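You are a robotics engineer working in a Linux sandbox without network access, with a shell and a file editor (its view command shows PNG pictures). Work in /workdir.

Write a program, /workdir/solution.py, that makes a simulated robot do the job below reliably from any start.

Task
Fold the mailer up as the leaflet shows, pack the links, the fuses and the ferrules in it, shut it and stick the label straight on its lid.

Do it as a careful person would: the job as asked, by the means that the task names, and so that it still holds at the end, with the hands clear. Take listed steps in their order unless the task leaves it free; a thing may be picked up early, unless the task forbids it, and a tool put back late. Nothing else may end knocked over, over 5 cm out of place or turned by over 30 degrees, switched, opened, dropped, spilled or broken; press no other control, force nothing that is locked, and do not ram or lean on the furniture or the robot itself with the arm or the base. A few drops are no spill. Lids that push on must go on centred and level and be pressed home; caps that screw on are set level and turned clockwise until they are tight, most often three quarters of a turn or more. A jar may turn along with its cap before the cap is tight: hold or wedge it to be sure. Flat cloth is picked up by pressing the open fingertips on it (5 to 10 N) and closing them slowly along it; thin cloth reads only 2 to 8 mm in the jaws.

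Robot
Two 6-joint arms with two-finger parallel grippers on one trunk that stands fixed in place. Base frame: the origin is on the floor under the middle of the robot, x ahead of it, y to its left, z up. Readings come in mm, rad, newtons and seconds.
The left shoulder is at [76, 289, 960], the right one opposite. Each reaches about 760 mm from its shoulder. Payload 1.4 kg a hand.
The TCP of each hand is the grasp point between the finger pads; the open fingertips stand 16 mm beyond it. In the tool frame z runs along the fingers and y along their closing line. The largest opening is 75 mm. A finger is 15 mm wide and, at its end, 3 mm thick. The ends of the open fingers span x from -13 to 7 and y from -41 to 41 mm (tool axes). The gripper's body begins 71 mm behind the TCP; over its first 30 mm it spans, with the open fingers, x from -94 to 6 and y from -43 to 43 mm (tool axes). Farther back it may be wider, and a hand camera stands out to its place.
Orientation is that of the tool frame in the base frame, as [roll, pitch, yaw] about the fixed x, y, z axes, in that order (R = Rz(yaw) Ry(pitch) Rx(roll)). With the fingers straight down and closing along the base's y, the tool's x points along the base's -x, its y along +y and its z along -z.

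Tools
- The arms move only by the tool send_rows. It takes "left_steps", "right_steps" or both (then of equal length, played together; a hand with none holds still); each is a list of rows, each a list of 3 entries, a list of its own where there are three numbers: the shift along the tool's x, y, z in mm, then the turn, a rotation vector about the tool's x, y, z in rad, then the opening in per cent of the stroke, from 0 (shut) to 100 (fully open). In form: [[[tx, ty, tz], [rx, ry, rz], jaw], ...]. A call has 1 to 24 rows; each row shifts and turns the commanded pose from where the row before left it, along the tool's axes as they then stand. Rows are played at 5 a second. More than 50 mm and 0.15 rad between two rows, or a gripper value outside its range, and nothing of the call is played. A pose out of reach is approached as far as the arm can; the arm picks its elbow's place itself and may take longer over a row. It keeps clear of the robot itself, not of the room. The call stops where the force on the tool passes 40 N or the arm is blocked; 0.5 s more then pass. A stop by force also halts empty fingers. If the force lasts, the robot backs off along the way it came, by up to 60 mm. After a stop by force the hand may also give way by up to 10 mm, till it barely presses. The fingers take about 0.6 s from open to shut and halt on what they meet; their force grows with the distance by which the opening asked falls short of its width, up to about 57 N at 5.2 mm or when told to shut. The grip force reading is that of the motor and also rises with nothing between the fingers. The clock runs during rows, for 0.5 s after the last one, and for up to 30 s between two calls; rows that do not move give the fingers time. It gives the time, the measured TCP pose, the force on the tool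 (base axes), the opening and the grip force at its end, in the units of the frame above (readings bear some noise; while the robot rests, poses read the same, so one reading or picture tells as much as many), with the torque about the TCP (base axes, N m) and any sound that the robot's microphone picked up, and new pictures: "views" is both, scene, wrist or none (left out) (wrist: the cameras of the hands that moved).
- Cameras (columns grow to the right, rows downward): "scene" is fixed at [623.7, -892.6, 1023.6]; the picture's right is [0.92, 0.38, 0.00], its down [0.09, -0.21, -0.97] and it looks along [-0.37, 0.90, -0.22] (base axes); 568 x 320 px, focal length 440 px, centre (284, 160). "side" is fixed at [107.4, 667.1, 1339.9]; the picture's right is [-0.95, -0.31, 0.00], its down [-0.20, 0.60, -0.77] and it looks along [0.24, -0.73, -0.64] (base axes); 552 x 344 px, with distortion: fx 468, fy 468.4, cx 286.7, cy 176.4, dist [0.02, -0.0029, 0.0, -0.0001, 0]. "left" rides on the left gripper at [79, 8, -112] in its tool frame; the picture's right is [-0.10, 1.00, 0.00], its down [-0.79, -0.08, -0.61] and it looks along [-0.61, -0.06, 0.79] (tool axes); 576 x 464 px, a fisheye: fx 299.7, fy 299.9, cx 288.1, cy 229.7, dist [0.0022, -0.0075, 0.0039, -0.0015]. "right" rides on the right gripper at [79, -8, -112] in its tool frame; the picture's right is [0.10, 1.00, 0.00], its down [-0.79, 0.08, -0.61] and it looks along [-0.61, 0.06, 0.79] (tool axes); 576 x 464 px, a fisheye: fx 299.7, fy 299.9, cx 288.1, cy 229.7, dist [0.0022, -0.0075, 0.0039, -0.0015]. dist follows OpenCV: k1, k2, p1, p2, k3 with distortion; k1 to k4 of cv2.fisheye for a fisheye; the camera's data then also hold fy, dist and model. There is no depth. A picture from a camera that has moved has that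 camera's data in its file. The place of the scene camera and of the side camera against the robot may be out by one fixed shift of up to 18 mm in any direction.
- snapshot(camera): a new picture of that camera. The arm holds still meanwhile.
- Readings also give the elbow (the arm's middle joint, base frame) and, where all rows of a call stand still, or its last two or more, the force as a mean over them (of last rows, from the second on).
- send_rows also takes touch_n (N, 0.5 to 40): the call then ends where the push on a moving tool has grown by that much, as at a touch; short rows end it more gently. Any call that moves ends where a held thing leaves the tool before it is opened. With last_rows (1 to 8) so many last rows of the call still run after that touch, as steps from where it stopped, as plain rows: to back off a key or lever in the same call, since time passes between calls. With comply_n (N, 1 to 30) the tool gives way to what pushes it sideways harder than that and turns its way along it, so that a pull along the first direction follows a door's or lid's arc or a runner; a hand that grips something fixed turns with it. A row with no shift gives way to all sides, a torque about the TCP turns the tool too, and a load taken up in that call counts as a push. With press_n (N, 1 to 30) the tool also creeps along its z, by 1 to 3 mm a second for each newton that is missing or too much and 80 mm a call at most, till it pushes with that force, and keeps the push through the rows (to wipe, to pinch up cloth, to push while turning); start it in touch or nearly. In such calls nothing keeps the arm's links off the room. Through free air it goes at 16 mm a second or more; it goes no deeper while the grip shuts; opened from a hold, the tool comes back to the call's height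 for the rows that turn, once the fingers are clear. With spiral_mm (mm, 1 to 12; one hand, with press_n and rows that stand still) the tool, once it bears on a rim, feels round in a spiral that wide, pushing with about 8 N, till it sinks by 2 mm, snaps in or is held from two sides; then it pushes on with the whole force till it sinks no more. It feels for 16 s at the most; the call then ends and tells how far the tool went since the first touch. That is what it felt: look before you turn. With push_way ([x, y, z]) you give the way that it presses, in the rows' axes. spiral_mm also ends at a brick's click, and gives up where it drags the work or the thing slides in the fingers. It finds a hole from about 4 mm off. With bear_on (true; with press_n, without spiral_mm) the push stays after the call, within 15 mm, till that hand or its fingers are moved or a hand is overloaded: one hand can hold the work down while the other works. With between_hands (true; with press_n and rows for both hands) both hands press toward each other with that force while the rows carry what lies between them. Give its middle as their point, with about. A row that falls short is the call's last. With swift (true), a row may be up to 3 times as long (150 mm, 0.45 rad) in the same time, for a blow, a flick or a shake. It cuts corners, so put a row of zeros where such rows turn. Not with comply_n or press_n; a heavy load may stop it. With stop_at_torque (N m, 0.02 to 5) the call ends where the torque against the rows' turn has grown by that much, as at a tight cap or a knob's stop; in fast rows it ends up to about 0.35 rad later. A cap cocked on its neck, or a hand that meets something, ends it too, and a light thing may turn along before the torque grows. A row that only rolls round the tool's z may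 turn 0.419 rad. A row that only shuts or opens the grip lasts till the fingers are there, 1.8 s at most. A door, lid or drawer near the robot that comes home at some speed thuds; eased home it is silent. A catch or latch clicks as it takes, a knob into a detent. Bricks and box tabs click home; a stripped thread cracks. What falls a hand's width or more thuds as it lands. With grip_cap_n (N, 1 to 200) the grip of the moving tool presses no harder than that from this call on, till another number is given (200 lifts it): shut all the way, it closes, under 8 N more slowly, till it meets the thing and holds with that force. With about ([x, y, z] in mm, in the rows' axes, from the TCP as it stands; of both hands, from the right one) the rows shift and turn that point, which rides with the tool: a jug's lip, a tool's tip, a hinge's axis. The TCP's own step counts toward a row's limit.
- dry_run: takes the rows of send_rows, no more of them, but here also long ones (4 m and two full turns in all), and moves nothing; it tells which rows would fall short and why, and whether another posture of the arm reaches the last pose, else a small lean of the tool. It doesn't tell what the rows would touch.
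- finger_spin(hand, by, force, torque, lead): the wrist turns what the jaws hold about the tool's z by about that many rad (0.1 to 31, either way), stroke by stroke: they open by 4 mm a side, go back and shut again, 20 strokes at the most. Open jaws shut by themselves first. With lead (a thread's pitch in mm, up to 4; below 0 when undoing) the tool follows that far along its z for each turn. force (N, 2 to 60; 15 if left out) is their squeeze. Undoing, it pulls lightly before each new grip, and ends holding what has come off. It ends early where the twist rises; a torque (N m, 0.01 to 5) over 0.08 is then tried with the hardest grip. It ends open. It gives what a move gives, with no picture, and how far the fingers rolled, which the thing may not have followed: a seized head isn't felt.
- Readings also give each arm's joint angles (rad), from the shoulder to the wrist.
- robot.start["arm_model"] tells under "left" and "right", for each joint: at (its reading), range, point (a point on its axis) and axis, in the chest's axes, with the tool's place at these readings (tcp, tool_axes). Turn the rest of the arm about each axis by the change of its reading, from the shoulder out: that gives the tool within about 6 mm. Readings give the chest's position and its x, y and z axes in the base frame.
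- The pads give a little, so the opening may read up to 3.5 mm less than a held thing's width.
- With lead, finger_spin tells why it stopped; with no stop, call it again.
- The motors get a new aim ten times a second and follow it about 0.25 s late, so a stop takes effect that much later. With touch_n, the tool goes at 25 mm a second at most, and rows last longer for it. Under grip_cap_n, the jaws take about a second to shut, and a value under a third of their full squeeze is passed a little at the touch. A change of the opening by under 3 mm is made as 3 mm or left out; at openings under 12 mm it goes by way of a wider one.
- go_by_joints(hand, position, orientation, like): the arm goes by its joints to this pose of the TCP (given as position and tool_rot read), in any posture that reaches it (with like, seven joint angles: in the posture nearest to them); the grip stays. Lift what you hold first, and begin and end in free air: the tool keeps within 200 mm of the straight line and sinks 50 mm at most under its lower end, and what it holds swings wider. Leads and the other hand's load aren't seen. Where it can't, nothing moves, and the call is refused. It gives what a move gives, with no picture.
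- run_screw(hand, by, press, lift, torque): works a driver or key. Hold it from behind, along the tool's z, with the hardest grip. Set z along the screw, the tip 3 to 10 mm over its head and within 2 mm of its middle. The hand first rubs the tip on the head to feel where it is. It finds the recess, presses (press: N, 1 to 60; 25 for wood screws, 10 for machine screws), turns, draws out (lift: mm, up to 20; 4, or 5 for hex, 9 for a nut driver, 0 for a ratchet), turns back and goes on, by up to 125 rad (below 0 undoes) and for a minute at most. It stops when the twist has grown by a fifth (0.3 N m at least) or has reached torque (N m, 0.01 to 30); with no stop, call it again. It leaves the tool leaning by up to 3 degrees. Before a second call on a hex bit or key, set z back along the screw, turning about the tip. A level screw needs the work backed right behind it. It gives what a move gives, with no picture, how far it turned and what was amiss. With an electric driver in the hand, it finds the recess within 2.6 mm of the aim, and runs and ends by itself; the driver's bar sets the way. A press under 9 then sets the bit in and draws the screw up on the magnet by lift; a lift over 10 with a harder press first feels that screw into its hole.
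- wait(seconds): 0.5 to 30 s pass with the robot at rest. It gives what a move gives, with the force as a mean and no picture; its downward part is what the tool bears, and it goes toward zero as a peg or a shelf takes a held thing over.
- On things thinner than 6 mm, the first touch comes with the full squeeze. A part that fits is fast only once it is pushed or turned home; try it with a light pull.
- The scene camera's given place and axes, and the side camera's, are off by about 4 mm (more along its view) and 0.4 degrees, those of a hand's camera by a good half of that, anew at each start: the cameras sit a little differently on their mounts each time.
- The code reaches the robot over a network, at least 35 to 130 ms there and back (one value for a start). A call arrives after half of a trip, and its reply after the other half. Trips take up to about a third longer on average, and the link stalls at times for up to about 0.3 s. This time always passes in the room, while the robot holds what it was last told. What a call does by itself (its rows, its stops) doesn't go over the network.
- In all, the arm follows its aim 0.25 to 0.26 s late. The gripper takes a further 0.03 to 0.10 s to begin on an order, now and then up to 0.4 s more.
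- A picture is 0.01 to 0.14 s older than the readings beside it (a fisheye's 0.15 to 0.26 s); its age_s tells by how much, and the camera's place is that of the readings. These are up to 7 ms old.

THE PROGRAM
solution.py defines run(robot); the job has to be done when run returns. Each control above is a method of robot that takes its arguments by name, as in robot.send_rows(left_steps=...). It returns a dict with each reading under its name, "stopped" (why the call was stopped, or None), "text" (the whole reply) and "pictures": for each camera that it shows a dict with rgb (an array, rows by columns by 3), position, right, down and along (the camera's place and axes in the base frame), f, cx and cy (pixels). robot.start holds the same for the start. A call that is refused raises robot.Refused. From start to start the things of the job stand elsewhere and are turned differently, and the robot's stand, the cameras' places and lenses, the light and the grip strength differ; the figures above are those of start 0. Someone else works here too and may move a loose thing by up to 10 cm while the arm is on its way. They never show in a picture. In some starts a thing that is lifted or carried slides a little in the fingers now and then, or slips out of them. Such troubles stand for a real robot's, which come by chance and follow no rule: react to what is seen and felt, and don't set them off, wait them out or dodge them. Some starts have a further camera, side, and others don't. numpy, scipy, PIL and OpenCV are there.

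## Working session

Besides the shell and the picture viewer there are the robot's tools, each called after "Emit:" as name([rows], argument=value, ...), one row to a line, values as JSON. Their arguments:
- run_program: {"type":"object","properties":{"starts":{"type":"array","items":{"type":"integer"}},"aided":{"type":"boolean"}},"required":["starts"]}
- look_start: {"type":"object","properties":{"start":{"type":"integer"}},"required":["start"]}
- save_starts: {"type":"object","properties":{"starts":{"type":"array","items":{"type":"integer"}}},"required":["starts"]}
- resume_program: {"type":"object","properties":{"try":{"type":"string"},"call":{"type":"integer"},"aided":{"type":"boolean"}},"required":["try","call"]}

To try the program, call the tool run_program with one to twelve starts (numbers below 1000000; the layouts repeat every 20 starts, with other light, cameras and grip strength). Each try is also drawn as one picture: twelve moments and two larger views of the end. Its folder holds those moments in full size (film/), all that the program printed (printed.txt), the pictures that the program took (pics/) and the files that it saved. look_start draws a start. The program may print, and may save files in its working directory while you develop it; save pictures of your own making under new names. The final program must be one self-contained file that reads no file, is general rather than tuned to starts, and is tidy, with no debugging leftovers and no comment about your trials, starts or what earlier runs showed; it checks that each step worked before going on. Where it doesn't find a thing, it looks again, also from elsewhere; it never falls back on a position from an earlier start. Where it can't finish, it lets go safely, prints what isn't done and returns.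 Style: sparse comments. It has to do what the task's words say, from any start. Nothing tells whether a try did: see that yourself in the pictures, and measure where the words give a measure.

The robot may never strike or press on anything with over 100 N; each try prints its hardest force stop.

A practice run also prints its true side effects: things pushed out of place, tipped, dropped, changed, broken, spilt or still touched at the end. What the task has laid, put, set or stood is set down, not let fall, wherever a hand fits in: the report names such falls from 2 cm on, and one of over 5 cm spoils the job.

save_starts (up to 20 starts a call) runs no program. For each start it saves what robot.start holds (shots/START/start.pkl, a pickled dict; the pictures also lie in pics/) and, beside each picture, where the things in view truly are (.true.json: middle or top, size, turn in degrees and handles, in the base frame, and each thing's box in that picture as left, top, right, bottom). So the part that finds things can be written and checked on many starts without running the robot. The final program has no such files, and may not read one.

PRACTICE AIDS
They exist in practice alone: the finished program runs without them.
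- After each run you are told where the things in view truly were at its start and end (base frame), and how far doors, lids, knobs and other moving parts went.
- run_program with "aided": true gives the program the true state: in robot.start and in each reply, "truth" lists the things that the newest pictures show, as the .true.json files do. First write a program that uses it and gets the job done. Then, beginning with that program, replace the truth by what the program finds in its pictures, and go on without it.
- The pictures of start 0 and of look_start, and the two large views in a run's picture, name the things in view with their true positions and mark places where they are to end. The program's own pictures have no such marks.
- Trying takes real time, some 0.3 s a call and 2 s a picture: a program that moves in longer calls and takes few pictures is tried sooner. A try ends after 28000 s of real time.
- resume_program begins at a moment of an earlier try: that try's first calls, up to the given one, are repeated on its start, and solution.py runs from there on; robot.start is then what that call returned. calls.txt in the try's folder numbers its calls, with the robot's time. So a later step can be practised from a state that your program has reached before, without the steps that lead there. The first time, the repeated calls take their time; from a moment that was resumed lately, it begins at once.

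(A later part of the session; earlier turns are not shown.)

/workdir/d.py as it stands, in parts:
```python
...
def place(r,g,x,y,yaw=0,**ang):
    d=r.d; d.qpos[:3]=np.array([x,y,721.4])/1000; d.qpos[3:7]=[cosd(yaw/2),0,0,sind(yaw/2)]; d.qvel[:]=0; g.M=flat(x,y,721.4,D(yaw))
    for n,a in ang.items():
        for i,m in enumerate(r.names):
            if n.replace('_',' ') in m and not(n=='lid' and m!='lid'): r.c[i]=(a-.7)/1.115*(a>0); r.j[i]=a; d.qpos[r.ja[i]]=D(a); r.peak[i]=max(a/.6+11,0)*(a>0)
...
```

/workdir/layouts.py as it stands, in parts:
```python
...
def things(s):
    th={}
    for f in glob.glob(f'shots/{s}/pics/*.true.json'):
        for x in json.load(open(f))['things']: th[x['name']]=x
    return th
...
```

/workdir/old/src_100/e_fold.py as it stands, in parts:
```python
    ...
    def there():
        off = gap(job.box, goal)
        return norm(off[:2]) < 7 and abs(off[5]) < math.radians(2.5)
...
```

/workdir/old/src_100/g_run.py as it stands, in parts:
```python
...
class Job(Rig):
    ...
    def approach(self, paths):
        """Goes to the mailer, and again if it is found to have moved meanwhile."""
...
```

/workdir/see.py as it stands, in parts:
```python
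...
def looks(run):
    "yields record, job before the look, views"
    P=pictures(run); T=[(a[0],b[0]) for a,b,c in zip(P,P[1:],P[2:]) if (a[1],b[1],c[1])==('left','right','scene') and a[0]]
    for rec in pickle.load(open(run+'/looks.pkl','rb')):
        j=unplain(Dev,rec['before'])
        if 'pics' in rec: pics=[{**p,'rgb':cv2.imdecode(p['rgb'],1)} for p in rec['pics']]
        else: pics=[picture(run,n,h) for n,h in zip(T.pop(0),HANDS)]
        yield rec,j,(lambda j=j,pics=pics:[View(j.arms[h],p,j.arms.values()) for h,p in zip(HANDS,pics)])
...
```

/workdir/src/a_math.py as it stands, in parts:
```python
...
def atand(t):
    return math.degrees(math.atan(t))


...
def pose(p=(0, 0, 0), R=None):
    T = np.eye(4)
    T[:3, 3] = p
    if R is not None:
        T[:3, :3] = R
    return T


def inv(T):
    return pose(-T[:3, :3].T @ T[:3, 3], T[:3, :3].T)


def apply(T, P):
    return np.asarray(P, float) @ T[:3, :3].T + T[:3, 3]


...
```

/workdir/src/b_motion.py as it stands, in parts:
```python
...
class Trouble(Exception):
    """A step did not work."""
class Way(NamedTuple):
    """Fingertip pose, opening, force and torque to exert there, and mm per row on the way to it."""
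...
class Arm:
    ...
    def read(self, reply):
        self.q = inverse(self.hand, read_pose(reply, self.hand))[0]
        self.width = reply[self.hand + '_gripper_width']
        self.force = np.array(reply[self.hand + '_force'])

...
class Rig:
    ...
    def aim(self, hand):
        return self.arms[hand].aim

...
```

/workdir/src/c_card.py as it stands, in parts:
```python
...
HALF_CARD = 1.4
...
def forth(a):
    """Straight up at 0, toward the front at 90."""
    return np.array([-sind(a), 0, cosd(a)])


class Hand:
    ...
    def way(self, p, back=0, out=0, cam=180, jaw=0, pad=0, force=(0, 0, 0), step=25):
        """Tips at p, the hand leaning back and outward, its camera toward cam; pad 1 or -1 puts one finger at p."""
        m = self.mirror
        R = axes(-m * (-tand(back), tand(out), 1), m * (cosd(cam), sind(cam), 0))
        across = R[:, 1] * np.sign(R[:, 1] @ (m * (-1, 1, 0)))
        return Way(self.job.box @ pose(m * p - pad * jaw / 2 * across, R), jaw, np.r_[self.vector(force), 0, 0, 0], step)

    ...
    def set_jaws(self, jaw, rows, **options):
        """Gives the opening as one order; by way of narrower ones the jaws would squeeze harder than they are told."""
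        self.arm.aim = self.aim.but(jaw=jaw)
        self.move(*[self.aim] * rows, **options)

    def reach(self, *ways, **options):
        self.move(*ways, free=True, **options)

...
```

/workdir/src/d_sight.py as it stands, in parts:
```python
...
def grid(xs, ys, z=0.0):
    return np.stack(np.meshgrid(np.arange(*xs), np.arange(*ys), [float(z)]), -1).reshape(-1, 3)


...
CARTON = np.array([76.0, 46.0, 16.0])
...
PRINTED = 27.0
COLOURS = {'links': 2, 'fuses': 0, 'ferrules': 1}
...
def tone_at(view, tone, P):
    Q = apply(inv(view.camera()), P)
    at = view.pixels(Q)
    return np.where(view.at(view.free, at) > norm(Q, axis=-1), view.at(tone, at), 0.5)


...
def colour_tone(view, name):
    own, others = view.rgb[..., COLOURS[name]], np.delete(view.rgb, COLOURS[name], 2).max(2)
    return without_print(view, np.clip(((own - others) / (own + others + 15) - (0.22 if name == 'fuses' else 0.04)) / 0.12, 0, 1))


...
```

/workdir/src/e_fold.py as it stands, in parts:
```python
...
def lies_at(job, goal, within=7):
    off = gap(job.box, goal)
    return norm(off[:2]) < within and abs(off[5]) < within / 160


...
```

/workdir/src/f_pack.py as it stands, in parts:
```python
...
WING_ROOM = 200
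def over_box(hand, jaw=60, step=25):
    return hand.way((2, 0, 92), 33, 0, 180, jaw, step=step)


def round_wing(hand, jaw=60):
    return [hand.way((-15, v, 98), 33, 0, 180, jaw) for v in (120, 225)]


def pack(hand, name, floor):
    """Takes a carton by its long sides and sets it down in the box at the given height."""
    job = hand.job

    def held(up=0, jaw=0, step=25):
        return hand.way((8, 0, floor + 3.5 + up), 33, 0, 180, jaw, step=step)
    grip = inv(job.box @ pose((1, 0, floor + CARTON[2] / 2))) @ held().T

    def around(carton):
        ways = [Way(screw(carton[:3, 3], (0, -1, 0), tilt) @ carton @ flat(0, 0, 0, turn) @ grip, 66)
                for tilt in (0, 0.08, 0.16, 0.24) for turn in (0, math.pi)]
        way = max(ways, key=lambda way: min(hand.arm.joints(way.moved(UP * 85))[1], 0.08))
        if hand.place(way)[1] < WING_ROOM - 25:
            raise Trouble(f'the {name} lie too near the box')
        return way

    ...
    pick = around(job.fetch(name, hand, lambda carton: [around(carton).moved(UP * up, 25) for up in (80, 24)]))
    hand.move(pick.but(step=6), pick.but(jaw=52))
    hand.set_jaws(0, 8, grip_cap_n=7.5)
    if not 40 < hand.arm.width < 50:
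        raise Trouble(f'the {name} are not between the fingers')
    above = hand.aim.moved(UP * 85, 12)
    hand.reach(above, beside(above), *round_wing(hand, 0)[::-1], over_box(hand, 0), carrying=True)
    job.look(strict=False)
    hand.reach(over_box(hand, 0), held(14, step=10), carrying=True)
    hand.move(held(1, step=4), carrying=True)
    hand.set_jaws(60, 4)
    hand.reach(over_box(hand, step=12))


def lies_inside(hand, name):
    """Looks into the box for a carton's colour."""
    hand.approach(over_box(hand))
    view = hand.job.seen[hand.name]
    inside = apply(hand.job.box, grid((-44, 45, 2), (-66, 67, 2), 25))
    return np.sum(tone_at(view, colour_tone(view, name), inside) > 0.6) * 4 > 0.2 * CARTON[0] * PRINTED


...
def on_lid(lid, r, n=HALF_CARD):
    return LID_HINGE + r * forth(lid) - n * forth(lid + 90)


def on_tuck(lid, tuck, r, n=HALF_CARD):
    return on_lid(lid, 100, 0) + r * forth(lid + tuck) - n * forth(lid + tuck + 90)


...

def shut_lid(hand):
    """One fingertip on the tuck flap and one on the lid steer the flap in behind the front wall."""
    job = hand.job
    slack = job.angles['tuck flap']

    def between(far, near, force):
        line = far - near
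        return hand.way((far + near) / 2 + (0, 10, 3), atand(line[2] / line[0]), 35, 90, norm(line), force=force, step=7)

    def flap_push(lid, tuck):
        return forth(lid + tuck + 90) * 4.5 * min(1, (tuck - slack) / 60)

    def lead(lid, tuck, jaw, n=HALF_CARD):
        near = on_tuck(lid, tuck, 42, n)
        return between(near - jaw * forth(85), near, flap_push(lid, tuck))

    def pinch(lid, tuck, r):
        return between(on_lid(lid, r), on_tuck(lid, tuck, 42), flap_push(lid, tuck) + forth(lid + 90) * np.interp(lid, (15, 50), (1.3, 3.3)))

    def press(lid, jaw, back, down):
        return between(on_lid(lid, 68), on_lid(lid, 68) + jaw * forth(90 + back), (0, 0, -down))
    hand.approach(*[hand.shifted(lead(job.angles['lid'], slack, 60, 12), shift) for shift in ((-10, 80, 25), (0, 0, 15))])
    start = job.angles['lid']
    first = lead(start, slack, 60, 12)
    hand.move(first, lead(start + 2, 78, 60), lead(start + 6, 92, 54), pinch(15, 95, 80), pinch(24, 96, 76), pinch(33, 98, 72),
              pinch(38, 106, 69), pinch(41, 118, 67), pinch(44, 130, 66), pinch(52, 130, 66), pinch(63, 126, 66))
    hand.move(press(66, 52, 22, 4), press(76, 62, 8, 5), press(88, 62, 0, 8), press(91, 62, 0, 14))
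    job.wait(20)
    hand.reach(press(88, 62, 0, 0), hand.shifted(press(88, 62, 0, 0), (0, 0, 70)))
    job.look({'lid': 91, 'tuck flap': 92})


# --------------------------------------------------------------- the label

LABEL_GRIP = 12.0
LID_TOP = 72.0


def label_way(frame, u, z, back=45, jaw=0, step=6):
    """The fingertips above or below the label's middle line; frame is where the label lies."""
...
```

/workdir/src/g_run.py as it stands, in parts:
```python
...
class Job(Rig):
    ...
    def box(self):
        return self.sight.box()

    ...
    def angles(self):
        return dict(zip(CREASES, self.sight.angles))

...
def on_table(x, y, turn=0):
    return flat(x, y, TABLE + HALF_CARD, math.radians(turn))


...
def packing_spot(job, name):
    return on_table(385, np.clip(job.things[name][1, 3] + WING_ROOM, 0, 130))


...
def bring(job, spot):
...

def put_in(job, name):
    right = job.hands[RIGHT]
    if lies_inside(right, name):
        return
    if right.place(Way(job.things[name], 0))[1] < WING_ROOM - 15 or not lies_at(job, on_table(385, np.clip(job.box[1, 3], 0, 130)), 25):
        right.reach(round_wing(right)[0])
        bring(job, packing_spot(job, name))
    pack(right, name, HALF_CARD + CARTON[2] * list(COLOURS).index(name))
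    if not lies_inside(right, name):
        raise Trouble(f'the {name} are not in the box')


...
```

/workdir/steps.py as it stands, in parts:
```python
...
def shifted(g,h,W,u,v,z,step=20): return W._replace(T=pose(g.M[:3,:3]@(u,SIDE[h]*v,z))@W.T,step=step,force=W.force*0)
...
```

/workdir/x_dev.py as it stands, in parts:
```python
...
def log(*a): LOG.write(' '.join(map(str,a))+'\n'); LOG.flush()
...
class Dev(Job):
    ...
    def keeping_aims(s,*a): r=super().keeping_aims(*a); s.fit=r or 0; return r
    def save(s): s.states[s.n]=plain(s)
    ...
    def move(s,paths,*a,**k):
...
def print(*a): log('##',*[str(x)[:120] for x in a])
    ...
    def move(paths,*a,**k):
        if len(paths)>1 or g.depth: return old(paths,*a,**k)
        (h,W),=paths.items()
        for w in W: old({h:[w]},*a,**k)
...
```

```bash
cd /workdir && cat x_dev.py; cat b.py; cat see.py; ls; ls runs 2>/dev/null | tail -30
```

```text
def wrap(a):
    return (a + math.pi) % (2 * math.pi) - math.pi



import pickle, time, sys, copy
np.set_printoptions(precision=1,suppress=True,linewidth=170)
LOG=open('log.txt','w')
def log(*a): LOG.write(' '.join(map(str,a))+'\n'); LOG.flush()
def short(n): return n.replace('left ','L').replace('right ','R').replace(' wall','').replace('wall ','').replace(' ear','E').replace('lid ','').replace(' flap','')
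I=lambda v:','.join(str(int(round(x))) for x in v)
def plain(job):
    d={k:v for k,v in vars(job).items() if k not in ('robot','arms','hands','sight','states','looks','spots','move','seen','fetch')}
    return pickle.dumps((d,{h:{**vars(a),'aim':tuple(a.aim)} for h,a in job.arms.items()},{k:v for k,v in vars(job.sight).items() if k not in('arms','doubt','seen')}))
def unplain(cls,state,robot=None):
    d,A,S=pickle.loads(state); s=cls.__new__(cls); vars(s).update(d); s.robot=robot; s.arms={}; s.states={}; s.looks=[]; s.spots=[]
    for h,v in A.items(): a=s.arms[h]=Arm.__new__(Arm); a.adrift=True; vars(a).update(v); a.aim=Way(*a.aim)
    s.hands={h:Hand(s,h) for h in HANDS}; s.sight=Sight(s.arms.values()); vars(s.sight).update(S); return s
PICS=[]
def _swing(self,views,crease):
    name=CREASES[crease]
    tried=np.arange(-42 if 'ear' in name else -6, 94 if name=='lid' else 113 if 'wing' in name else 125, 3.0)
    scores=-0.03*abs(tried-self.angles[crease])
    for k,self.angles[crease] in enumerate(tried): scores[k]+=self.support(views,crease,1.5)[0]
    self.angles[crease]=tried[scores.argmax()]
    vars(self).setdefault('margins',{})[name]=scores.max()-scores[abs(tried-self.angles[crease])>13].max()
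Sight.swing=_swing
class Tap:
    "counts calls, keeps truth"
    def __init__(s,robot): s.r=robot; s.start=robot.start; s.Refused=robot.Refused; s.job=None
    def __getattr__(s,name):
        def f(**k):
            j=s.job
            if j.film and name=='send_rows': k['views']=j.film
            r=getattr(s.r,name)(**k); j.n+=1; j.clock=r.get('clock',j.clock)
            if name=='snapshot' and k['camera'] in HANDS: p=r['pictures'][k['camera']]; PICS.append({**p,'rgb':cv2.imencode('.png',p['rgb'])[1]})
            for t in r.get('truth',[]): j.true[t['name']]=t; j.fresh[t['name']]=j.n
            for l in r.get('text','').split('\n'):
                if re.search('leant|heard|stopped in|out of reach',l): log('  !',j.n,re.sub(r'out of reach, approached as far as the arm can: row \d+|the arm would ','',l)[:110])
            return r
        return f
class Dev(Job):
    def __init__(s,robot):
        s.n=0; s.clock=0; s.true={t['name']:t for t in robot.start.get('truth',[])}; s.fresh={}; s.states={}; s.looks=[]; s.spots=[]; s.gauge=None; s.told={}; s.film=None; s.loud=0; s.fix=1; s.depth=0
        super().__init__(robot)
    def keeping_aims(s,*a): r=super().keeping_aims(*a); s.fit=r or 0; return r
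    def save(s): s.states[s.n]=plain(s)
    def dump(s): pickle.dump(s.states,open('states.pkl','wb')); pickle.dump(s.looks,open('looks.pkl','wb')); pickle.dump(s.spots,open('spots.pkl','wb'))
    def move(s,paths,*a,**k):
        f=sys._getframe(1)
        while f.f_code.co_name in ('move','reach'): f=f.f_back
        s.depth+=1
        try: super().move(paths,*a,**k)
        finally:
            s.depth-=1
            if not s.depth:
                s.save()
                if s.loud: log(' ',s.n,f.f_code.co_name,*[f"{h[0]} e{I(inv(s.box)[:3,:3]@gap(s.aim(h).T,s.arms[h].tip())[:3]*(1,SIDE[h],1))} F{I(s.arms[h].force)} w{s.arms[h].width:.0f}" for h in paths],s.changes() if s.film else '')
    def wait(s,t): super().wait(t); s.save()
    def true_box(s): m=s.true['mailer']; return flat(*m['centre'][:2],721.4,math.radians(m['yaw']+90))
    def true_angles(s): return np.array([s.true.get('mailer '+n,{}).get('now',0) for n in CREASES])
    def changes(s):
        txt=''
        if not s.true: return txt
        B=s.true_box(); d=np.r_[B[:2,3],math.degrees(yaw_of(B)),s.true['mailer']['tilt'] or 0]
        if abs(d-s.told.get('box',0)).max()>2.5: txt+=' box'+I(d); s.told['box']=d
        for n,a in zip(CREASES,s.true_angles()):
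            if abs(a-s.told.get(n,0))>2.5: txt+=f' {short(n)}={a:.0f}'; s.told[n]=a
        for n in THINGS:
            t=s.true.get(n)
            if t:
                d=np.r_[t['centre'],t['yaw'],t['tilt'] or 0]
                rel=np.r_[apply(inv(B),t['centre']),t['yaw']-math.degrees(yaw_of(B)),d[4]]; s.told.setdefault(n+'r',rel)
                if abs(d-s.told.setdefault(n,d)).max()>3 and abs(rel-s.told[n+'r']).max()>2: txt+=f' {n}@'+I(rel); s.told[n]=d; s.told[n+'r']=rel
        return txt
    def survey(s):
        super().survey(); s.save()
        if s.true:
            s.gauge=s.box@inv(s.true_box())
            log(s.n,'surveyed',s.changes(),'gauge',I(gap(s.true_box(),s.box)*(1,1,1,57,57,57)),*[n[0:2]+I((s.things[n][:3,3]-apply(s.gauge,s.true[n]['centre']))[:2]) for n in THINGS])
    def spot(s,name,hand,*a):
        before=plain(s); r=super().spot(name,hand,*a); t=s.true.get(name); s.save()
        if t and s.gauge is not None:
            s.spots.append(dict(name=name,hand=hand.name,before=before,pic=PICS[-1],true=t))
            log(' ',s.n,'spot',name,r is not None and I(np.r_[r[:3,3]-apply(s.gauge,t['centre']),(math.degrees(yaw_of(r))-t['yaw']+90*(name=='label')+90)%180-90]),s.changes())
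        else: log(' ',s.n,'spot',name,r is not None and I(r[:3,3]))
        return r
    def look(s,expected=None,slid=6,strict=True,earlier=()):
        k=dict(slid=slid,strict=strict)
        before,n,t=plain(s),s.n,time.process_time(); s.sight.margins={}
        try: super().look(expected,earlier=earlier,**k)
        finally:
            t=time.process_time()-t; txt=''; m=s.n
            if s.true:
                s.robot.snapshot(camera='scene'); A=s.true_angles(); B=s.gauge@s.true_box(); e=gap(B,s.box)[[0,1,5]]*(1,1,57.3)
                txt=s.changes()+' | e'+I(e)+(f' FIT{s.fit:.2f}' if s.fit<.3 else ''); ok=np.array([s.fresh.get('mailer '+c,0)>=n for c in CREASES])
                for c,name in enumerate(CREASES):
                    d=s.sight.angles[c]-A[c]; mg=s.sight.margins.get(name)
                    if mg is not None or (abs(d)>5 and ok[c]): txt+=f" {short(name)}{d:+.0f}"+(f'({mg:.0f})' if mg is not None else '')+('' if ok[c] else '?')
                    if abs(d)>6 and ok[c] and s.fix: s.sight.angles[c]=A[c]; txt+='!'
                if (norm(e[:2])>9 or abs(e[2])>4) and s.fix: s.sight.put(B); txt+=' PLACE!'
                s.looks.append(dict(pics=PICS[-2:],n=n,m=m,before=before,expected=expected,k=k,angles=A,fresh=ok,box=B,true=copy.deepcopy(s.true)))
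            else: txt=f' fit{s.fit:.2f} box'+I(s.sight.place*(1,1,57.3))+''.join(f' {short(c)}={s.angles[c]:.0f}({g:.0f})' for c,g in s.sight.margins.items())
            log(f' {m} look'+txt+(f' {t:.0f}s' if t>4 else '')); s.save()
def traced(f):
    def g(*a,**k):
        j=getattr(a[0],'job',a[0])
        if not hasattr(j,'n'): return f(*a,**k)
        log(j.n,f.__name__,getattr(a[0],'name',' ')[0],*[x for x in a[1:3] if isinstance(x,(int,str))],f't={j.clock:.0f}'); j.save(); return f(*a,**k)
    return g
for name in 'drag slide crease_walls raise_back_wall raise_front_wall grip_front_wall fold_ear trim_back_wall stand_side roll_side latch_side pack grip_lid fold_tuck fold_wing shut_lid peel_label lay_label press_label lies_inside withdraw'.split():
    if name in globals(): globals()[name]=traced(globals()[name])
def print(*a): log('##',*[str(x)[:120] for x in a])
def begin(robot):
    tap=Tap(robot); job=tap.job=unplain(Dev,STATE,tap) if STATE else Dev(tap); return job
def stepwise(g,film='both'):
    "every way a call of its own, with pictures"
    g.film=film; g.loud=1; old=g.move
    def move(paths,*a,**k):
        if len(paths)>1 or g.depth: return old(paths,*a,**k)
        (h,W),=paths.items()
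        for w in W: old({h:[w]},*a,**k)
    g.move=move
def snap(g,tag,hands=HANDS):
    before=plain(g); g.views(hands)
    if g.true: g.robot.snapshot(camera='scene')
    for h,p in zip(hands,PICS[-len(hands):]): g.spots.append(dict(name=tag,hand=h,before=before,pic=p,true=copy.deepcopy(g.true.get('label'))))
    t=g.true.get('label')
    if t: log(' ',g.n,'snap',tag,'label-tip',I(inv(g.box)[:3,:3]@(apply(g.gauge,t['centre'])-g.arms[LEFT].tip()[:3,3])),'yaw',t['yaw'],'tilt',t['tilt'],f'w{g.arms[LEFT].width:.1f}')
def whole(job, first=0):
    if not first: job.attempt(type(job).survey,())
    for _, *step in STEPS[first+1:]: job.attempt(*step)
if 'lay_label' in globals():
    _lay=lay_label
    def lay_label(hand,slipped):
        g=hand.job
        if not hasattr(g,'n'): return _lay(hand,slipped)
        log(' turned',round(slipped*57.3,1))
        if g.true: snap(g,'hover',[RIGHT]); pass
        _lay(hand,slipped); g.film=None; g.loud=0
def tabtrace(g,hand,every=2):
    "latch sweeps in short calls, with the tab's true place"
    g.film='scene' if hand.name==RIGHT else 'both'; old=g.move
    def move(paths,*a,**k):
        if g.depth: return old(paths,*a,**k)
        (h,W),=paths.items()
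        for i in range(0,len(W),every):
            old({h:W[i:i+every]},*a,**k)
            o,t,n=[g.true[f'mailer {h} {p}']['now'] for p in ('outer wall','wall top','inner wall')]; p=on_inner_wall(o,t,n,69)[0]+1.4*across(o+t+n+90)
            log(g.n,f'o{o:.1f} t{t:.0f} i{n:.0f} foot v{p[1]:.1f} z{p[2]:.1f} tip',I(hand.local()),'palm',I(hand.local(PALM)),f'w{hand.arm.width:.1f} F',I(hand.arm.force),g.changes().split(' R')[0][:20])
    g.move=move
import sys, pickle, glob, os
# b.py "code" [run call]
open('solution.py','w').write('def run(robot): print("BUILD FAILED")')
src=''.join(open(f).read() for f in sorted(glob.glob('src/[a-g]_*.py'))).replace('\ndef run(robot)','\ndef final(robot)')+open('x_dev.py').read()
st=pickle.load(open(glob.glob(f'runs/{sys.argv[2]}*/states.pkl')[0],'rb'))[int(sys.argv[3])] if len(sys.argv)>2 else None
code=src+f'\nSTATE={st!r}\ndef run(robot):\n    g=job=begin(robot); L,R=g.hands.values()\n    try:\n        '+sys.argv[1].replace('\n','\n        ')+'\n        log(g.n,"END",g.clock)\n    except Trouble as e: log(g.n,"TROUBLE",str(e)[:150])\n    except Exception:\n        import traceback; log(traceback.format_exc()[-700:])\n    finally: g.dump()\n'
compile(code,'s','exec'); open('solution.py','w').write(code)
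# dev: loads the code base and draws overlays
import glob,sys,pickle,json,time
from scipy.linalg import block_diag
exec(''.join(open(f).read() for f in sorted(glob.glob('/workdir/src/[a-g]_*.py'))))
np.set_printoptions(precision=1,suppress=True,linewidth=170)
def truth(s): return {t['name']:t for f in glob.glob(f'/workdir/shots/{s}/pics/*.true.json') for t in json.load(open(f))['things']}
def overlay(S,v,k=1.5,gain=1):
    im=cv2.resize(np.uint8(np.clip(v.lens['rgb'][...,::-1]*float(gain),0,255)),None,fx=k,fy=k,interpolation=cv2.INTER_CUBIC); e=Edges(v,S.frames(),S.angles); m,sh=e.match(np.hypot(1,1.2*e.per_mm))
    for c in cv2.findContours(np.uint8(cv2.resize(v.free,None,fx=k,fy=k)<5000),cv2.RETR_LIST,1)[0]: cv2.polylines(im,[c],True,(255,120,0))
    for p,s,i in zip(e.at,sh,e.inner): cv2.circle(im,tuple(np.int32(((p+.5)*k-.5)*8)),10,((0,255,255) if i else (0,255,0)) if s>.3 else (0,0,255),-1,cv2.LINE_AA,3)
    return im
def sheet(ims,cols=3,out='/workdir/v/a.png'):
    ims=list(ims)
    while len(ims)%cols: ims.append(ims[0]*0)
    cv2.imwrite(out,np.vstack([np.hstack(ims[i:i+cols]) for i in range(0,len(ims),cols)]))
import os
exec(open('/workdir/x_dev.py').read().replace("LOG=open('log.txt','w')","LOG=sys.stdout").replace('def print','def _print'))
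def picture(run,n,hand):
    f=f'{run}/pics/{n:03d}_{hand}'; d=json.load(open(f+'.json')); d['rgb']=cv2.imread(f+'.png')[...,::-1].copy(); return d
def pictures(run): return sorted((int(os.path.basename(f).split('_')[0]),f.split('_')[-1][:-4]) for f in glob.glob(run+'/pics/*.png'))
def looks(run):
    "yields record, job before the look, views"
    P=pictures(run); T=[(a[0],b[0]) for a,b,c in zip(P,P[1:],P[2:]) if (a[1],b[1],c[1])==('left','right','scene') and a[0]]
    for rec in pickle.load(open(run+'/looks.pkl','rb')):
        j=unplain(Dev,rec['before'])
        if 'pics' in rec: pics=[{**p,'rgb':cv2.imdecode(p['rgb'],1)} for p in rec['pics']]
        else: pics=[picture(run,n,h) for n,h in zip(T.pop(0),HANDS)]
        yield rec,j,(lambda j=j,pics=pics:[View(j.arms[h],p,j.arms.values()) for h,p in zip(HANDS,pics)])
def spots(run):
    for rec in pickle.load(open(run+'/spots.pkl','rb')):
        j=unplain(Dev,rec['before']); p=rec['pic']; p={**p,'rgb':cv2.imdecode(p['rgb'],1)}
        yield rec,j,View(j.arms[rec['hand']],p,j.arms.values())
def show(v,T=None,size=None,z=0):
    im=np.uint8(v.lens['rgb'][...,::-1]).copy()
    for c in cv2.findContours(np.uint8(v.free<5000),cv2.RETR_LIST,1)[0]: cv2.polylines(im,[c],True,(255,120,0))
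    if T is not None: [cv2.circle(im,tuple(p),10,(0,255,255),-1,cv2.LINE_AA,3) for p in np.int32(v.pixels(apply(inv(v.camera())@T,border(size,0)+UP*z))*8)]
    return im
an.py
ang.py
b.py
brd.py
build.py
calib1.pkl
calib1.py
calib2.py
calib3.py
clr.py
coll.py
coll2.py
d.py
dry.py
e1.py
e2.py
ed.py
f.sh
fing.py
fitcap.py
flatfit.py
geo.py
layouts.py
lg.sh
log.txt
lq.sh
lr.sh
mini.py
mont.py
old
peel.sh
peel2.sh
pics
q.py
r
rec.py
rep.py
runs
scan.py
see.py
shots
solution.py
src
st
start0
steps.py
steps_keep.py
steps_old.py
steps_v2.py
steps_v3.py
t.py
t2.py
t3.py
tab.py
v
w
x_cal.py
x_calib.py
x_card.py
x_dev.py
x_rig.py
136_start62
136_start71
136_start72
136_start73
136_start78
137_start44
138_start100
138_start101
138_start102
138_start103
138_start104
138_start105
138_start106
138_start107
138_start108
138_start109
139_start20
140_start20
141_start100
141_start110
141_start111
141_start112
141_start113
141_start114
141_start115
141_start116
141_start117
141_start118
141_start119
142_start100
```

```bash
cd /workdir && for d in runs/141_start*; do echo "$d: $(grep -o '\(links\|fuses\|ferrules\)@[-0-9,]*' $d/log.txt | awk -F'[@,]' '($3>-60 && $3<60 && $4<50){print}' | tr '\n' ' ')"; done; grep -n -A14 'pack r links' runs/141_start100/log.txt | cut -c1-170 | head -70
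```

```text
runs/141_start100: links@-8,-1,10,1,0 fuses@-5,-1,26,2,0 ferrules@-12,-1,42,0,0 fuses@-4,1,26,2,0 fuses@-5,-2,26,4,0 ferrules@-7,0,42,1,0 links@-10,-3,10,1,0 ferrules@-8,-3,42,1,0 fuses@-5,-5,26,3,0 
runs/141_start110: links@5,-2,10,1,0 fuses@4,-3,26,1,0 ferrules@3,-1,42,1,0 
runs/141_start111: links@5,-2,10,0,0 fuses@7,-2,26,0,0 ferrules@5,-2,42,0,0 
runs/141_start112: links@9,0,10,2,0 fuses@12,-1,26,0,0 ferrules@12,0,42,0,0 ferrules@10,0,42,1,0 
runs/141_start113: links@4,-3,10,0,0 fuses@5,-2,26,0,0 ferrules@5,-2,42,-1,0 fuses@3,-1,26,0,0 ferrules@3,-1,42,-1,0 
runs/141_start114: links@6,-3,10,0,0 fuses@6,-2,26,1,0 ferrules@6,-2,42,0,0 ferrules@3,-1,42,1,0 
runs/141_start115: links@4,-2,10,0,0 fuses@5,-1,26,0,0 ferrules@2,-2,42,0,0 
runs/141_start116: links@11,-1,10,1,0 fuses@9,-1,26,1,0 ferrules@8,-1,42,2,0 links@9,-1,10,1,0 fuses@7,-1,26,1,0 ferrules@6,-1,42,1,0 
runs/141_start117: links@12,1,10,-179,0 fuses@7,-1,26,-179,0 ferrules@4,-1,42,-179,0 
runs/141_start118: links@4,-3,10,1,0 fuses@6,-3,26,1,0 ferrules@5,-3,42,1,0 
runs/141_start119: links@6,-1,10,0,0 fuses@4,-2,26,0,0 ferrules@6,-5,42,-1,0 fuses@4,-5,26,0,0 
64:265 pack r links t=516
65-  268 spot links 5,10,0,2 
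66-  270 spot links 7,9,0,4 
67- 276 look links@-12,-1,96,-2,1 | e3,8,1 Rtop+7 Rinner-7
68-281 lies_inside r links t=544
69- 284 look links@-8,-1,10,1,0 | e3,7,1 Rtop+7 Rinner-7
70-285 lies_inside r fuses t=545
71- 288 look | e3,7,1 Rtop+7 Rinner-7
72-289 pack r fuses t=546
73-  292 spot fuses 10,11,0,2 
74-  295 spot fuses 8,9,0,2 
75-  297 spot fuses 10,11,0,2 
76- 303 look fuses@-8,-3,94,1,0 | e2,7,1 Rtop+7 Rinner-7
77-308 lies_inside r fuses t=576
78- 311 look fuses@-5,-1,26,2,0 | e2,7,1 Rtop+7 Rinner-7
```

```bash
cd /workdir && cp -r src old/src_141 && python3 - <<'E'
import re
p='src/f_pack.py'; s=open(p).read()
s=s.replace('''def pack(hand, name, floor):
    """Takes a carton by its long sides and sets it down in the box at the given height."""
    job = hand.job

    def held(up=0, jaw=0, step=25):
        return hand.way((8, 0, floor + 3.5 + up), 33, 0, 180, jaw, step=step)
    grip = inv(job.box @ pose((1, 0, floor + CARTON[2] / 2))) @ held().T
''','''def level(name):
    return HALF_CARD + CARTON[2] * list(COLOURS).index(name)


def in_box(hand, name, u, up=1, jaw=0, step=4):
    return hand.way((u, 0, level(name) + 3.5 + up), 33, 0, 180, jaw, step=step)


def set_down(hand, name, u):
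    hand.move(in_box(hand, name, u), carrying=True)
    hand.set_jaws(60, 4)
    hand.reach(over_box(hand, step=12))


def pack(hand, name):
    """Takes a carton by its long sides and stacks it in the box."""
    job = hand.job
    grip = inv(job.box @ pose((1, 0, level(name) + CARTON[2] / 2))) @ in_box(hand, name, 8, 0).T
''')
s=s.replace('''    hand.reach(over_box(hand, 0), held(14, step=10), carrying=True)
    hand.move(held(1, step=4), carrying=True)
    hand.set_jaws(60, 4)
    hand.reach(over_box(hand, step=12))


def lies_inside(hand, name):
    """Looks into the box for a carton's colour."""
    hand.approach(over_box(hand))
    view = hand.job.seen[hand.name]
    inside = apply(hand.job.box, grid((-44, 45, 2), (-66, 67, 2), 25))
    return np.sum(tone_at(view, colour_tone(view, name), inside) > 0.6) * 4 > 0.2 * CARTON[0] * PRINTED
''','''    hand.reach(over_box(hand, 0), in_box(hand, name, 8, 14, step=10), carrying=True)
    set_down(hand, name, 8)


def place_inside(hand, name):
    """Looks into the box for a carton's colour: gives the u of its middle, or None where it is not there."""
    hand.approach(over_box(hand))
    view = hand.job.seen[hand.name]
    top = grid((-44, 66, 1), (-66, 67, 2), level(name) + CARTON[2])
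    us, counts = np.unique(top[tone_at(view, colour_tone(view, name), apply(hand.job.box, top)) > 0.6, 0], return_counts=True)
    if 2 * counts.sum() < 0.15 * CARTON[0] * PRINTED:
        return None
    return us[counts > min(PRINTED / 4, counts.max() / 2)].max() - CARTON[0] / 2


def move_back(hand, name):
    hand.reach(in_box(hand, name, 3, 14, 60, 10))
    hand.move(in_box(hand, name, 3, jaw=60), in_box(hand, name, 3, jaw=52))
    hand.set_jaws(0, 8, grip_cap_n=7.5)
    hand.move(in_box(hand, name, 9, 3), carrying=True)
    set_down(hand, name, 14)
''')
s=s.replace('''def shut_lid(hand):
    """One fingertip on the tuck flap and one on the lid steer the flap in behind the front wall."""
    job = hand.job
    slack = job.angles['tuck flap']

    def between(far, near, force):
        line = far - near
        return hand.way((far + near) / 2 + (0, 10, 3), atand(line[2] / line[0]), 35, 90, norm(line), force=force, step=7)
''','''def between(hand, far, near, force):
    line = far - near
    return hand.way((far + near) / 2 + (0, 10, 3), atand(line[2] / line[0]), 35, 90, norm(line), force=force, step=7)


def steer_lid(hand):
    """One fingertip on the tuck flap and one on the lid steer the flap in behind the front wall."""
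    job = hand.job
    slack = job.angles['tuck flap']
''')
s=s.replace("return between(near - jaw","return between(hand, near - jaw")
s=s.replace('''        return between(on_lid(lid, r), on_tuck(lid, tuck, 42), flap_push(lid, tuck) + forth(lid + 90) * np.interp(lid, (15, 50), (1.3, 3.3)))

    def press(lid, jaw, back, down):
        return between(on_lid(lid, 68), on_lid(lid, 68) + jaw * forth(90 + back), (0, 0, -down))
''','''        lid_push = forth(lid + 90) * np.interp(lid, (15, 50), (1.3, 3.3))
        return between(hand, on_lid(lid, r), on_tuck(lid, tuck, 42), flap_push(lid, tuck) + lid_push)
''')
s=s.replace('''pinch(63, 126, 66))
    hand.move(press(66, 52, 22, 4), press(76, 62, 8, 5), press(88, 62, 0, 8), press(91, 62, 0, 14))
''','''pinch(63, 126, 66))


def shut_lid(hand):
    job = hand.job

    def press(lid, jaw, back, down):
        return between(hand, on_lid(lid, 68), on_lid(lid, 68) + jaw * forth(90 + back), (0, 0, -down))
    if job.angles['lid'] < 45:
        steer_lid(hand)
    else:
        hand.approach(*[hand.shifted(press(job.angles['lid'], 52, 22, 0), (0, v, 45)) for v in (110, 0)])
    hand.move(press(66, 52, 22, 4), press(76, 62, 8, 5), press(88, 62, 0, 8), press(91, 62, 0, 14))
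''')
open(p,'w').write(s)
p='src/g_run.py'; s=open(p).read()
s=s.replace('''    if lies_inside(right, name):
        return
    if right.place(Way(job.things[name], 0))[1] < WING_ROOM - 15 or not lies_at(job, on_table(385, np.clip(job.box[1, 3], 0, 130)), 25):
        right.reach(round_wing(right)[0])
        bring(job, packing_spot(job, name))
    pack(right, name, HALF_CARD + CARTON[2] * list(COLOURS).index(name))
    if not lies_inside(right, name):
        raise Trouble(f'the {name} are not in the box')
''','''    if place_inside(right, name) is None:
        too_near = right.place(Way(job.things[name], 0))[1] < WING_ROOM - 15
        if too_near or not lies_at(job, on_table(385, np.clip(job.box[1, 3], 0, 130)), 25):
            right.reach(round_wing(right)[0])
            bring(job, packing_spot(job, name))
        pack(right, name)
    for _ in range(3):
        u = place_inside(right, name)
        if u is None:
            raise Trouble(f'the {name} are not in the box')
        if u > -2:
            break
        move_back(right, name)
''').replace('''def put_in(job, name):
''','''def put_in(job, name):
    """The tuck flap will need room between the carton and the front wall."""
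''')
open(p,'w').write(s)
p='x_dev.py'; s=open(p).read()
s=s.replace("lies_inside withdraw","move_back withdraw")
s+='''
_pi=place_inside
def place_inside(hand,name):
    g=hand.job
    if hasattr(g,'n'): g.save()
    u=_pi(hand,name)
    if hasattr(g,'n'): log(' ',g.n,'inside',name,u)
    return u
'''
open(p,'w').write(s)
E
cat > t.py <<'E'
exec(open("/workdir/see.py").read())
# area and u for each inside look (before and after packing)
for run in sorted(glob.glob('runs/141_start1*')):
    out=[]
    for rec,j,V in looks(run):
        R=j.hands[RIGHT]; p=R.place(R.aim)
        if norm(p-(2,0,92))<12 and R.aim.jaw>50:
            vs=V(); j.keeping_aims(j.sight.follow,vs,{},6); view=vs[1]
            o=[]
            for name in COLOURS:
                top = grid((-44, 66, 1), (-66, 67, 2), level(name) + CARTON[2])
                us, counts = np.unique(top[tone_at(view, colour_tone(view, name), apply(j.box, top)) > 0.6, 0], return_counts=True)
                a=2*counts.sum()/CARTON[0]/PRINTED
                o.append(f'{a:.2f}'+(f':{us[counts > min(PRINTED / 4, counts.max() / 2)].max() - 38:.0f}' if a>.15 else ''))
            out.append('/'.join(o))
    print(run[-3:],'  '.join(out))
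E
./r t.py
```

```text
100 0.00/0.00/0.00  0.52:-8/0.00/0.00  0.53:-8/0.00/0.00  0.00/0.75:-5/0.00  0.00/0.75:-4/0.00  0.00/0.00/0.83:-12
110 0.00/0.00/0.00  0.71:4/0.00/0.00  0.68:4/0.00/0.00  0.00/0.87:3/0.00  0.00/0.87:3/0.00  0.00/0.00/1.01:2
111 0.00/0.00/0.00  0.69:4/0.00/0.00  0.70:4/0.00/0.00  0.00/0.93:6/0.00  0.00/0.92:6/0.00  0.00/0.00/1.05:4
112 0.00/0.00/0.00  0.67:8/0.00/0.00  0.69:8/0.00/0.00  0.00/0.95:11/0.00  0.00/0.95:11/0.00  0.00/0.00/1.13:10
113 0.00/0.00/0.00  0.70:3/0.00/0.00  0.71:3/0.00/0.00  0.00/0.92:4/0.00  0.00/0.92:5/0.00  0.00/0.00/1.06:4
114 0.00/0.00/0.00  0.68:6/0.00/0.00  0.68:5/0.00/0.00  0.00/0.89:5/0.00  0.00/0.89:6/0.00  0.00/0.00/1.04:4
115 0.00/0.00/0.00  0.69:4/0.00/0.00  0.69:4/0.00/0.00  0.00/0.90:5/0.00  0.00/0.90:5/0.00  0.00/0.00/1.03:2
116 0.00/0.00/0.00  0.73:8/0.00/0.00  0.73:9/0.00/0.00  0.00/0.90:7/0.00  0.00/0.90:7/0.00  0.00/0.00/1.11:6
117 0.00/0.00/0.00  0.69:10/0.00/0.00  0.67:10/0.00/0.00  0.00/0.88:7/0.00  0.00/0.88:7/0.00  0.00/0.00/1.03:4
118 0.00/0.00/0.00  0.64:3/0.00/0.00  0.64:3/0.00/0.00  0.00/0.91:6/0.00  0.00/0.90:6/0.00  0.00/0.00/1.03:3
119 0.00/0.00/0.00  0.71:5/0.00/0.00  0.72:5/0.00/0.00  0.00/0.94:5/0.00  0.00/0.94:5/0.00  0.00/0.00/1.07:6
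```

```bash
cd /workdir && python3 -c "
import pickle;print([k for k in pickle.load(open('runs/141_start100/states.pkl','rb')) if 255<k<290 or 385<k<420])"; python3 b.py "g.fix=0; whole(g,4)" 141_start100 281; grep -n 'STEPS\[first' x_dev.py
```

```text
[257, 258, 259, 261, 262, 265, 266, 267, 268, 269, 270, 271, 272, 274, 277, 278, 279, 280, 281, 282, 285, 286, 289, 388, 389, 390, 391, 392, 395, 397, 398, 399, 400, 403, 404, 405, 406, 407, 408, 411, 414, 415, 418, 419]
134:    for _, *step in STEPS[first+1:]: job.attempt(*step)
```

Emit:
resume_program(try="141_start100", call=281, aided=true)

```text
start 100: the program ran to its end; ended at 870 s after 198 calls; force stops 0; side effects: none; picture: runs/143_start100/film.png
truly, at the start (base frame, mm): mailer middle [279.0, 31.0, 721.0], turned -111.0 degrees; links middle [483.0, -191.0, 737.0], turned 5.0 degrees; mailer inside top [283.0, 29.0, 723.0], turned -111.0 degrees; fuses middle [489.0, -269.0, 737.0], turned 5.0 degrees; ferrules middle [495.0, -346.0, 737.0], turned 5.0 degrees; label middle [397.0, 340.0, 795.0], turned -91.0 degrees; mailer left outer wall middle [321.0, 142.0, 721.0], turned to -0.0 degrees (shut 90.0, open 0.0); mailer left wall top middle [335.0, 178.0, 721.0], turned to -0.0 degrees (shut 90.0, open 0.0); mailer left back ear middle [395.0, 97.0, 721.0], turned to 0.0 degrees (shut 90.0, open 0.0); mailer left front ear middle [235.0, 157.0, 721.0], turned to -0.0 degrees (shut 90.0, open 0.0); mailer left inner wall middle [348.0, 214.0, 721.0], turned to -0.0 degrees (shut 90.0, open 0.0); mailer back wall middle [361.0, 0.0, 721.0], turned to -0.0 degrees (shut 90.0, open 0.0); mailer front wall middle [198.0, 61.0, 721.0], turned to 0.0 degrees (shut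 90.0, open 0.0); mailer left lid wing middle [474.0, 62.0, 721.0], turned to 0.0 degrees (shut 90.0, open 0.0); mailer lid middle [441.0, -30.0, 721.0], turned to -0.0 degrees (shut 90.0, open 0.0); mailer right back ear middle [323.0, -96.0, 721.0], turned to 0.0 degrees (shut 90.0, open 0.0)
truly, at the end (base frame, mm): mailer middle [401.0, -1.0, 721.0], turned -90.0 degrees; links middle [405.0, 0.0, 731.0], turned 0.0 degrees; mailer inside top [405.0, -1.0, 723.0], turned -90.0 degrees; fuses middle [406.0, 0.0, 747.0], turned -1.0 degrees; ferrules middle [402.0, 0.0, 763.0], turned 0.0 degrees; label middle [408.0, -23.0, 792.0], turned -92.0 degrees; mailer left wall top middle [402.0, 80.0, 792.0], turned to 93.8 degrees (shut 90.0, open 0.0); mailer right wall top middle [401.0, -81.0, 793.0], turned to 84.7 degrees (shut 90.0, open 0.0); mailer left outer wall middle [402.0, 83.0, 757.0], turned to 89.6 degrees (shut 90.0, open 0.0); mailer right outer wall middle [401.0, -84.0, 757.0], turned to 89.6 degrees (shut 90.0, open 0.0); mailer left front ear middle [373.0, 80.0, 756.0], turned to 89.5 degrees (shut 90.0, open 0.0); mailer right front ear middle [372.0, -81.0, 756.0], turned to 89.5 degrees (shut 90.0, open 0.0); mailer left inner wall middle [402.0, 76.0, 757.0], turned to 85.6 degrees (shut 90.0, open 0.0); mailer right lid wing middle [403.0, -72.0, 764.0], turned to 91.5 degrees (shut 90.0, open 0.0); mailer right inner wall middle [401.0, -77.0, 759.0], turned to 94.7 degrees (shut 90.0, open 0.0); mailer left lid wing middle [404.0, 68.0, 764.0], turned to 97.7 degrees (shut 90.0, open 0.0)
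truly, parts that move: mailer left outer wall turns from 90 (shut) to 0 (open) degrees: -0 at the start, -0 to 90.5 on the way, 89.6 at the end; mailer left wall top turns from 90 (shut) to 0 (open) degrees: -0 at the start, -0.7 to 94.6 on the way, 93.8 at the end; mailer left back ear turns from 90 (shut) to 0 (open) degrees: 0 at the start, -41.9 to 164.4 on the way, 89.5 at the end; mailer left front ear turns from 90 (shut) to 0 (open) degrees: -0 at the start, -41.7 to 168.9 on the way, 89.5 at the end; mailer left inner wall turns from 90 (shut) to 0 (open) degrees: -0 at the start, -0 to 129 on the way, 85.6 at the end; mailer back wall turns from 90 (shut) to 0 (open) degrees: -0 at the start, -1.4 to 152 on the way, 91.1 at the end; mailer front wall turns from 90 (shut) to 0 (open) degrees: 0 at the start, 0 to 152.4 on the way, 89.3 at the end; mailer left lid wing turns from 90 (shut) to 0 (open) degrees: 0 at the start, 0 to 164.6 on the way, 97.7 at the end
```

```bash
cd /workdir && cut -c1-150 runs/143_start100/log.txt | grep -v 'look *|' | head -70
```

```text
 284 look links@-8,-1,10,1,0 | e3,7,1 Rtop+7 Rinner-7
  285 inside links -8.0
  289 inside links -8.0
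289 move_back r links t=546
 299 look box384,9,-2,0 links@1,0,10,0,0 | e3,7,0 Rtop+7 Rinner-7
  300 inside links -1.0
  304 inside fuses None
304 pack r fuses t=562
  307 spot fuses 10,10,0,1 
  310 spot fuses 8,8,0,2 
  312 spot fuses 10,10,0,1 
 318 look fuses@-13,-2,95,1,1 | e3,7,0 Rtop+7 Rinner-7
 326 look fuses@-5,1,26,1,0 | e3,7,0 Rtop+7 Rinner-7
  327 inside fuses -6.0
327 move_back r fuses t=592
 337 look box387,9,-2,0 links@5,1,10,0,0 fuses@-1,1,26,0,0 | e3,6,1 Rtop+7 Rinner-7
  338 inside fuses 0.0
  342 inside ferrules None
342 pack r ferrules t=607
  345 spot ferrules 11,9,0,1 
  348 spot ferrules 11,8,0,1 
  350 spot ferrules 12,9,0,2 
 356 look ferrules@-9,-3,95,-1,1 | e3,6,1 Rtop+7 Rinner-7
 364 look ferrules@-5,-2,42,1,0 | e3,6,1 FIT0.30 Rtop+7 Rinner-7
  365 inside ferrules -6.0
365 move_back r ferrules t=636
 375 look fuses@6,0,26,0,0 ferrules@2,0,42,0,0 | e3,6,1 Rtop+7 Rinner-7
  376 inside ferrules 1.0
377 grip_lid l t=654
383 fold_tuck r t=662
 390 look box385,6,-2,0 tuck=59 | e2,7,0 tuck-0(16)
394 grip_front_wall l t=684
400 fold_wing r t=693
 407 look lid=-5 Rwing=92 | e1,7,0 FIT0.29 Rwing+1(11) Rtop+7
411 grip_front_wall r t=725
 414 look lid=-1 | e2,5,1 Rtop+7 Rinner-7
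417 fold_wing l t=733
 424 look lid=-4 Lwing=98 | e2,5,1 FIT0.24 Lwing+4(14) Rtop+7 Rinner-7
428 shut_lid r t=764
 431 look box390,4,-1,0 lid=-1 | e3,6,1 FIT0.30 Rtop+7
  ! 434 stopped in row 3 (right hand): the held thing left the tool; the commanded pose is now the measured one
 441 look box403,-1,0,0 lid=92 tuck=88 | e2,5,1 lid-1(145) tuck-1(27) Rtop+7 Rinner-7
443 peel_label l t=807
  446 spot label -4,10,0,2 
  448 spot label -6,11,0,2 
 459 look back=91 label@21,-25,117,-91,48 | e2,7,0 Rtop+7 Rinner-7
 turned -3.4
  462 snap hover label-tip 19,-10,-26 yaw -91.0 tilt 48 w0.2
462 lay_label l t=833
468 press_label r t=849
 477 look label@7,-22,71,-92,3 | e2,8,0 Rtop+7 Rinner-7
479 END 870.3
```

```bash
cd /workdir; python3 b.py "g.fix=0; g.loud=1; shut(g)" 141_start100 414
```

```text
(no output)
```

Emit:
resume_program(try="141_start100", call=414, aided=true)

```text
start 100: the program ran to its end; ended at 788 s after 10 calls; force stops 1, the hardest at 60 N; side effects: none; picture: runs/144_start100/film.png
truly, at the start (base frame, mm): mailer middle [279.0, 31.0, 721.0], turned -111.0 degrees; links middle [483.0, -191.0, 737.0], turned 5.0 degrees; mailer inside top [283.0, 29.0, 723.0], turned -111.0 degrees; fuses middle [489.0, -269.0, 737.0], turned 5.0 degrees; ferrules middle [495.0, -346.0, 737.0], turned 5.0 degrees; label middle [397.0, 340.0, 795.0], turned -91.0 degrees; mailer left outer wall middle [321.0, 142.0, 721.0], turned to -0.0 degrees (shut 90.0, open 0.0); mailer left wall top middle [335.0, 178.0, 721.0], turned to -0.0 degrees (shut 90.0, open 0.0); mailer left back ear middle [395.0, 97.0, 721.0], turned to 0.0 degrees (shut 90.0, open 0.0); mailer left front ear middle [235.0, 157.0, 721.0], turned to -0.0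 degrees (shut 90.0, open 0.0); mailer left inner wall middle [348.0, 214.0, 721.0], turned to -0.0 degrees (shut 90.0, open 0.0); mailer back wall middle [361.0, 0.0, 721.0], turned to -0.0 degrees (shut 90.0, open 0.0); mailer front wall middle [198.0, 61.0, 721.0], turned to 0.0 degrees (shut 90.0, open 0.0); mailer left lid wing middle [474.0, 62.0, 721.0], turned to 0.0 degrees (shut 90.0, open 0.0); mailer lid middle [441.0, -30.0, 721.0], turned to -0.0 degrees (shut 90.0, open 0.0); mailer right back ear middle [323.0, -96.0, 721.0], turned to 0.0 degrees (shut 90.0, open 0.0)
truly, at the end (base frame, mm): fuses middle [370.0, -3.0, 747.0], turned 0.0 degrees; ferrules middle [368.0, -2.0, 763.0], turned -4.0 degrees; label middle [397.0, 340.0, 795.0], turned -91.0 degrees; mailer lid middle [375.0, -1.0, 790.0], turned to 91.5 degrees (shut 90.0, open 0.0); mailer left wall top middle [379.0, 79.0, 792.0], turned to 93.7 degrees (shut 90.0, open 0.0); mailer right wall top middle [371.0, -81.0, 793.0], turned to 84.7 degrees (shut 90.0, open 0.0); mailer left outer wall middle [379.0, 82.0, 757.0], turned to 89.6 degrees (shut 90.0, open 0.0); mailer left lid wing middle [381.0, 70.0, 764.0], turned to 92.5 degrees (shut 90.0, open 0.0); mailer left inner wall middle [379.0, 75.0, 757.0], turned to 85.7 degrees (shut 90.0, open 0.0); mailer front wall middle [323.0, 2.0, 757.0], turned to 89.3 degrees (shut 90.0, open 0.0); mailer tuck flap middle [326.0, 2.0, 756.0], turned to 88.1 degrees (shut 90.0, open 0.0); mailer right lid wing middle [373.0, -72.0, 764.0], turned to 92.7 degrees (shut 90.0, open 0.0); mailer right inner wall middle [371.0, -77.0, 759.0], turned to 94.7 degrees (shut 90.0, open 0.0); mailer right front ear middle [341.0, -79.0, 756.0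], turned to 89.5 degrees (shut 90.0, open 0.0); mailer back wall middle [425.0, -4.0, 757.0], turned to 91.1 degrees (shut 90.0, open 0.0); mailer right outer wall middle [370.0, -84.0, 757.0], turned to 89.6 degrees (shut 90.0, open 0.0)
truly, parts that move: mailer left outer wall turns from 90 (shut) to 0 (open) degrees: -0 at the start, -0 to 89.6 on the way, 89.6 at the end; mailer left wall top turns from 90 (shut) to 0 (open) degrees: -0 at the start, -0 to 94 on the way, 93.7 at the end; mailer left back ear turns from 90 (shut) to 0 (open) degrees: 0 at the start, 0 to 0 on the way, 0 at the end; mailer left front ear turns from 90 (shut) to 0 (open) degrees: -0 at the start, -0 to -0 on the way, -0 at the end; mailer left inner wall turns from 90 (shut) to 0 (open) degrees: -0 at the start, -0 to 85.7 on the way, 85.7 at the end; mailer back wall turns from 90 (shut) to 0 (open) degrees: -0 at the start, -0 to 91.1 on the way, 91.1 at the end; mailer front wall turns from 90 (shut) to 0 (open) degrees: 0 at the start, 0 to 90.3 on the way, 89.3 at the end; mailer left lid wing turns from 90 (shut) to 0 (open) degrees: 0 at the start, 0 to 92.6 on the way, 92.5 at the end
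```

```bash
cd /workdir && cut -c1-170 runs/144_start100/log.txt | head -30
```

```text
414 shut_lid r t=774
  415 approach r e0,2,1 F-1,-3,0 w52 
 417 look | e2,6,1 Rtop+7 Rinner-7
  419 shut_lid r e2,13,5 F-4,-5,23 w62 
  421 shut_lid r e21,-19,53 F-1,0,-2 w62 
 423 look lid=92 tuck=88 | e3,5,1 lid-4(155) tuck+2(19) Rtop+7 Rinner-7
424 END 787.0
```

```bash
cd /workdir && tail -12 runs/144_start100/calls.txt | cut -c1-260; grep -n '!' runs/141_start100/log.txt | cut -c1-150 | tail; cat runs/144_start100/printed.txt | tail -5
```

```text
413 773.9 s snapshot
414 775.0 s snapshot
415 778.3 s send_rows
416 778.4 s snapshot
417 778.5 s snapshot
418 778.8 s snapshot
419 782.2 s send_rows
420 784.6 s wait
421 787.0 s send_rows
422 787.1 s snapshot
423 787.3 s snapshot
424 787.9 s snapshot
39:  ! 177 stopped in row 17 (right hand): the held thing left the tool; the commanded pose is now the measured one
41:  ! 182 heard: click
55:  ! 238 stopped in row 12 (left hand): the held thing left the tool; the commanded pose is now the measured one
57:  ! 241 stopped in row 3 (left hand): the held thing left the tool; the commanded pose is now the measured one
58:  ! 246 heard: click
```

```bash
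cd /workdir && python3 b.py "r=g.robot.wait(seconds=20); log(r['stopped']); log([l[:300] for l in r['text'].split('\x0a') if not re.match('(left|right|chest)[_ ](pos|tool|for|mom|gr|joi|elb|ax)',l)][:6])" 144_start100 419
```

```text
(no output)
```

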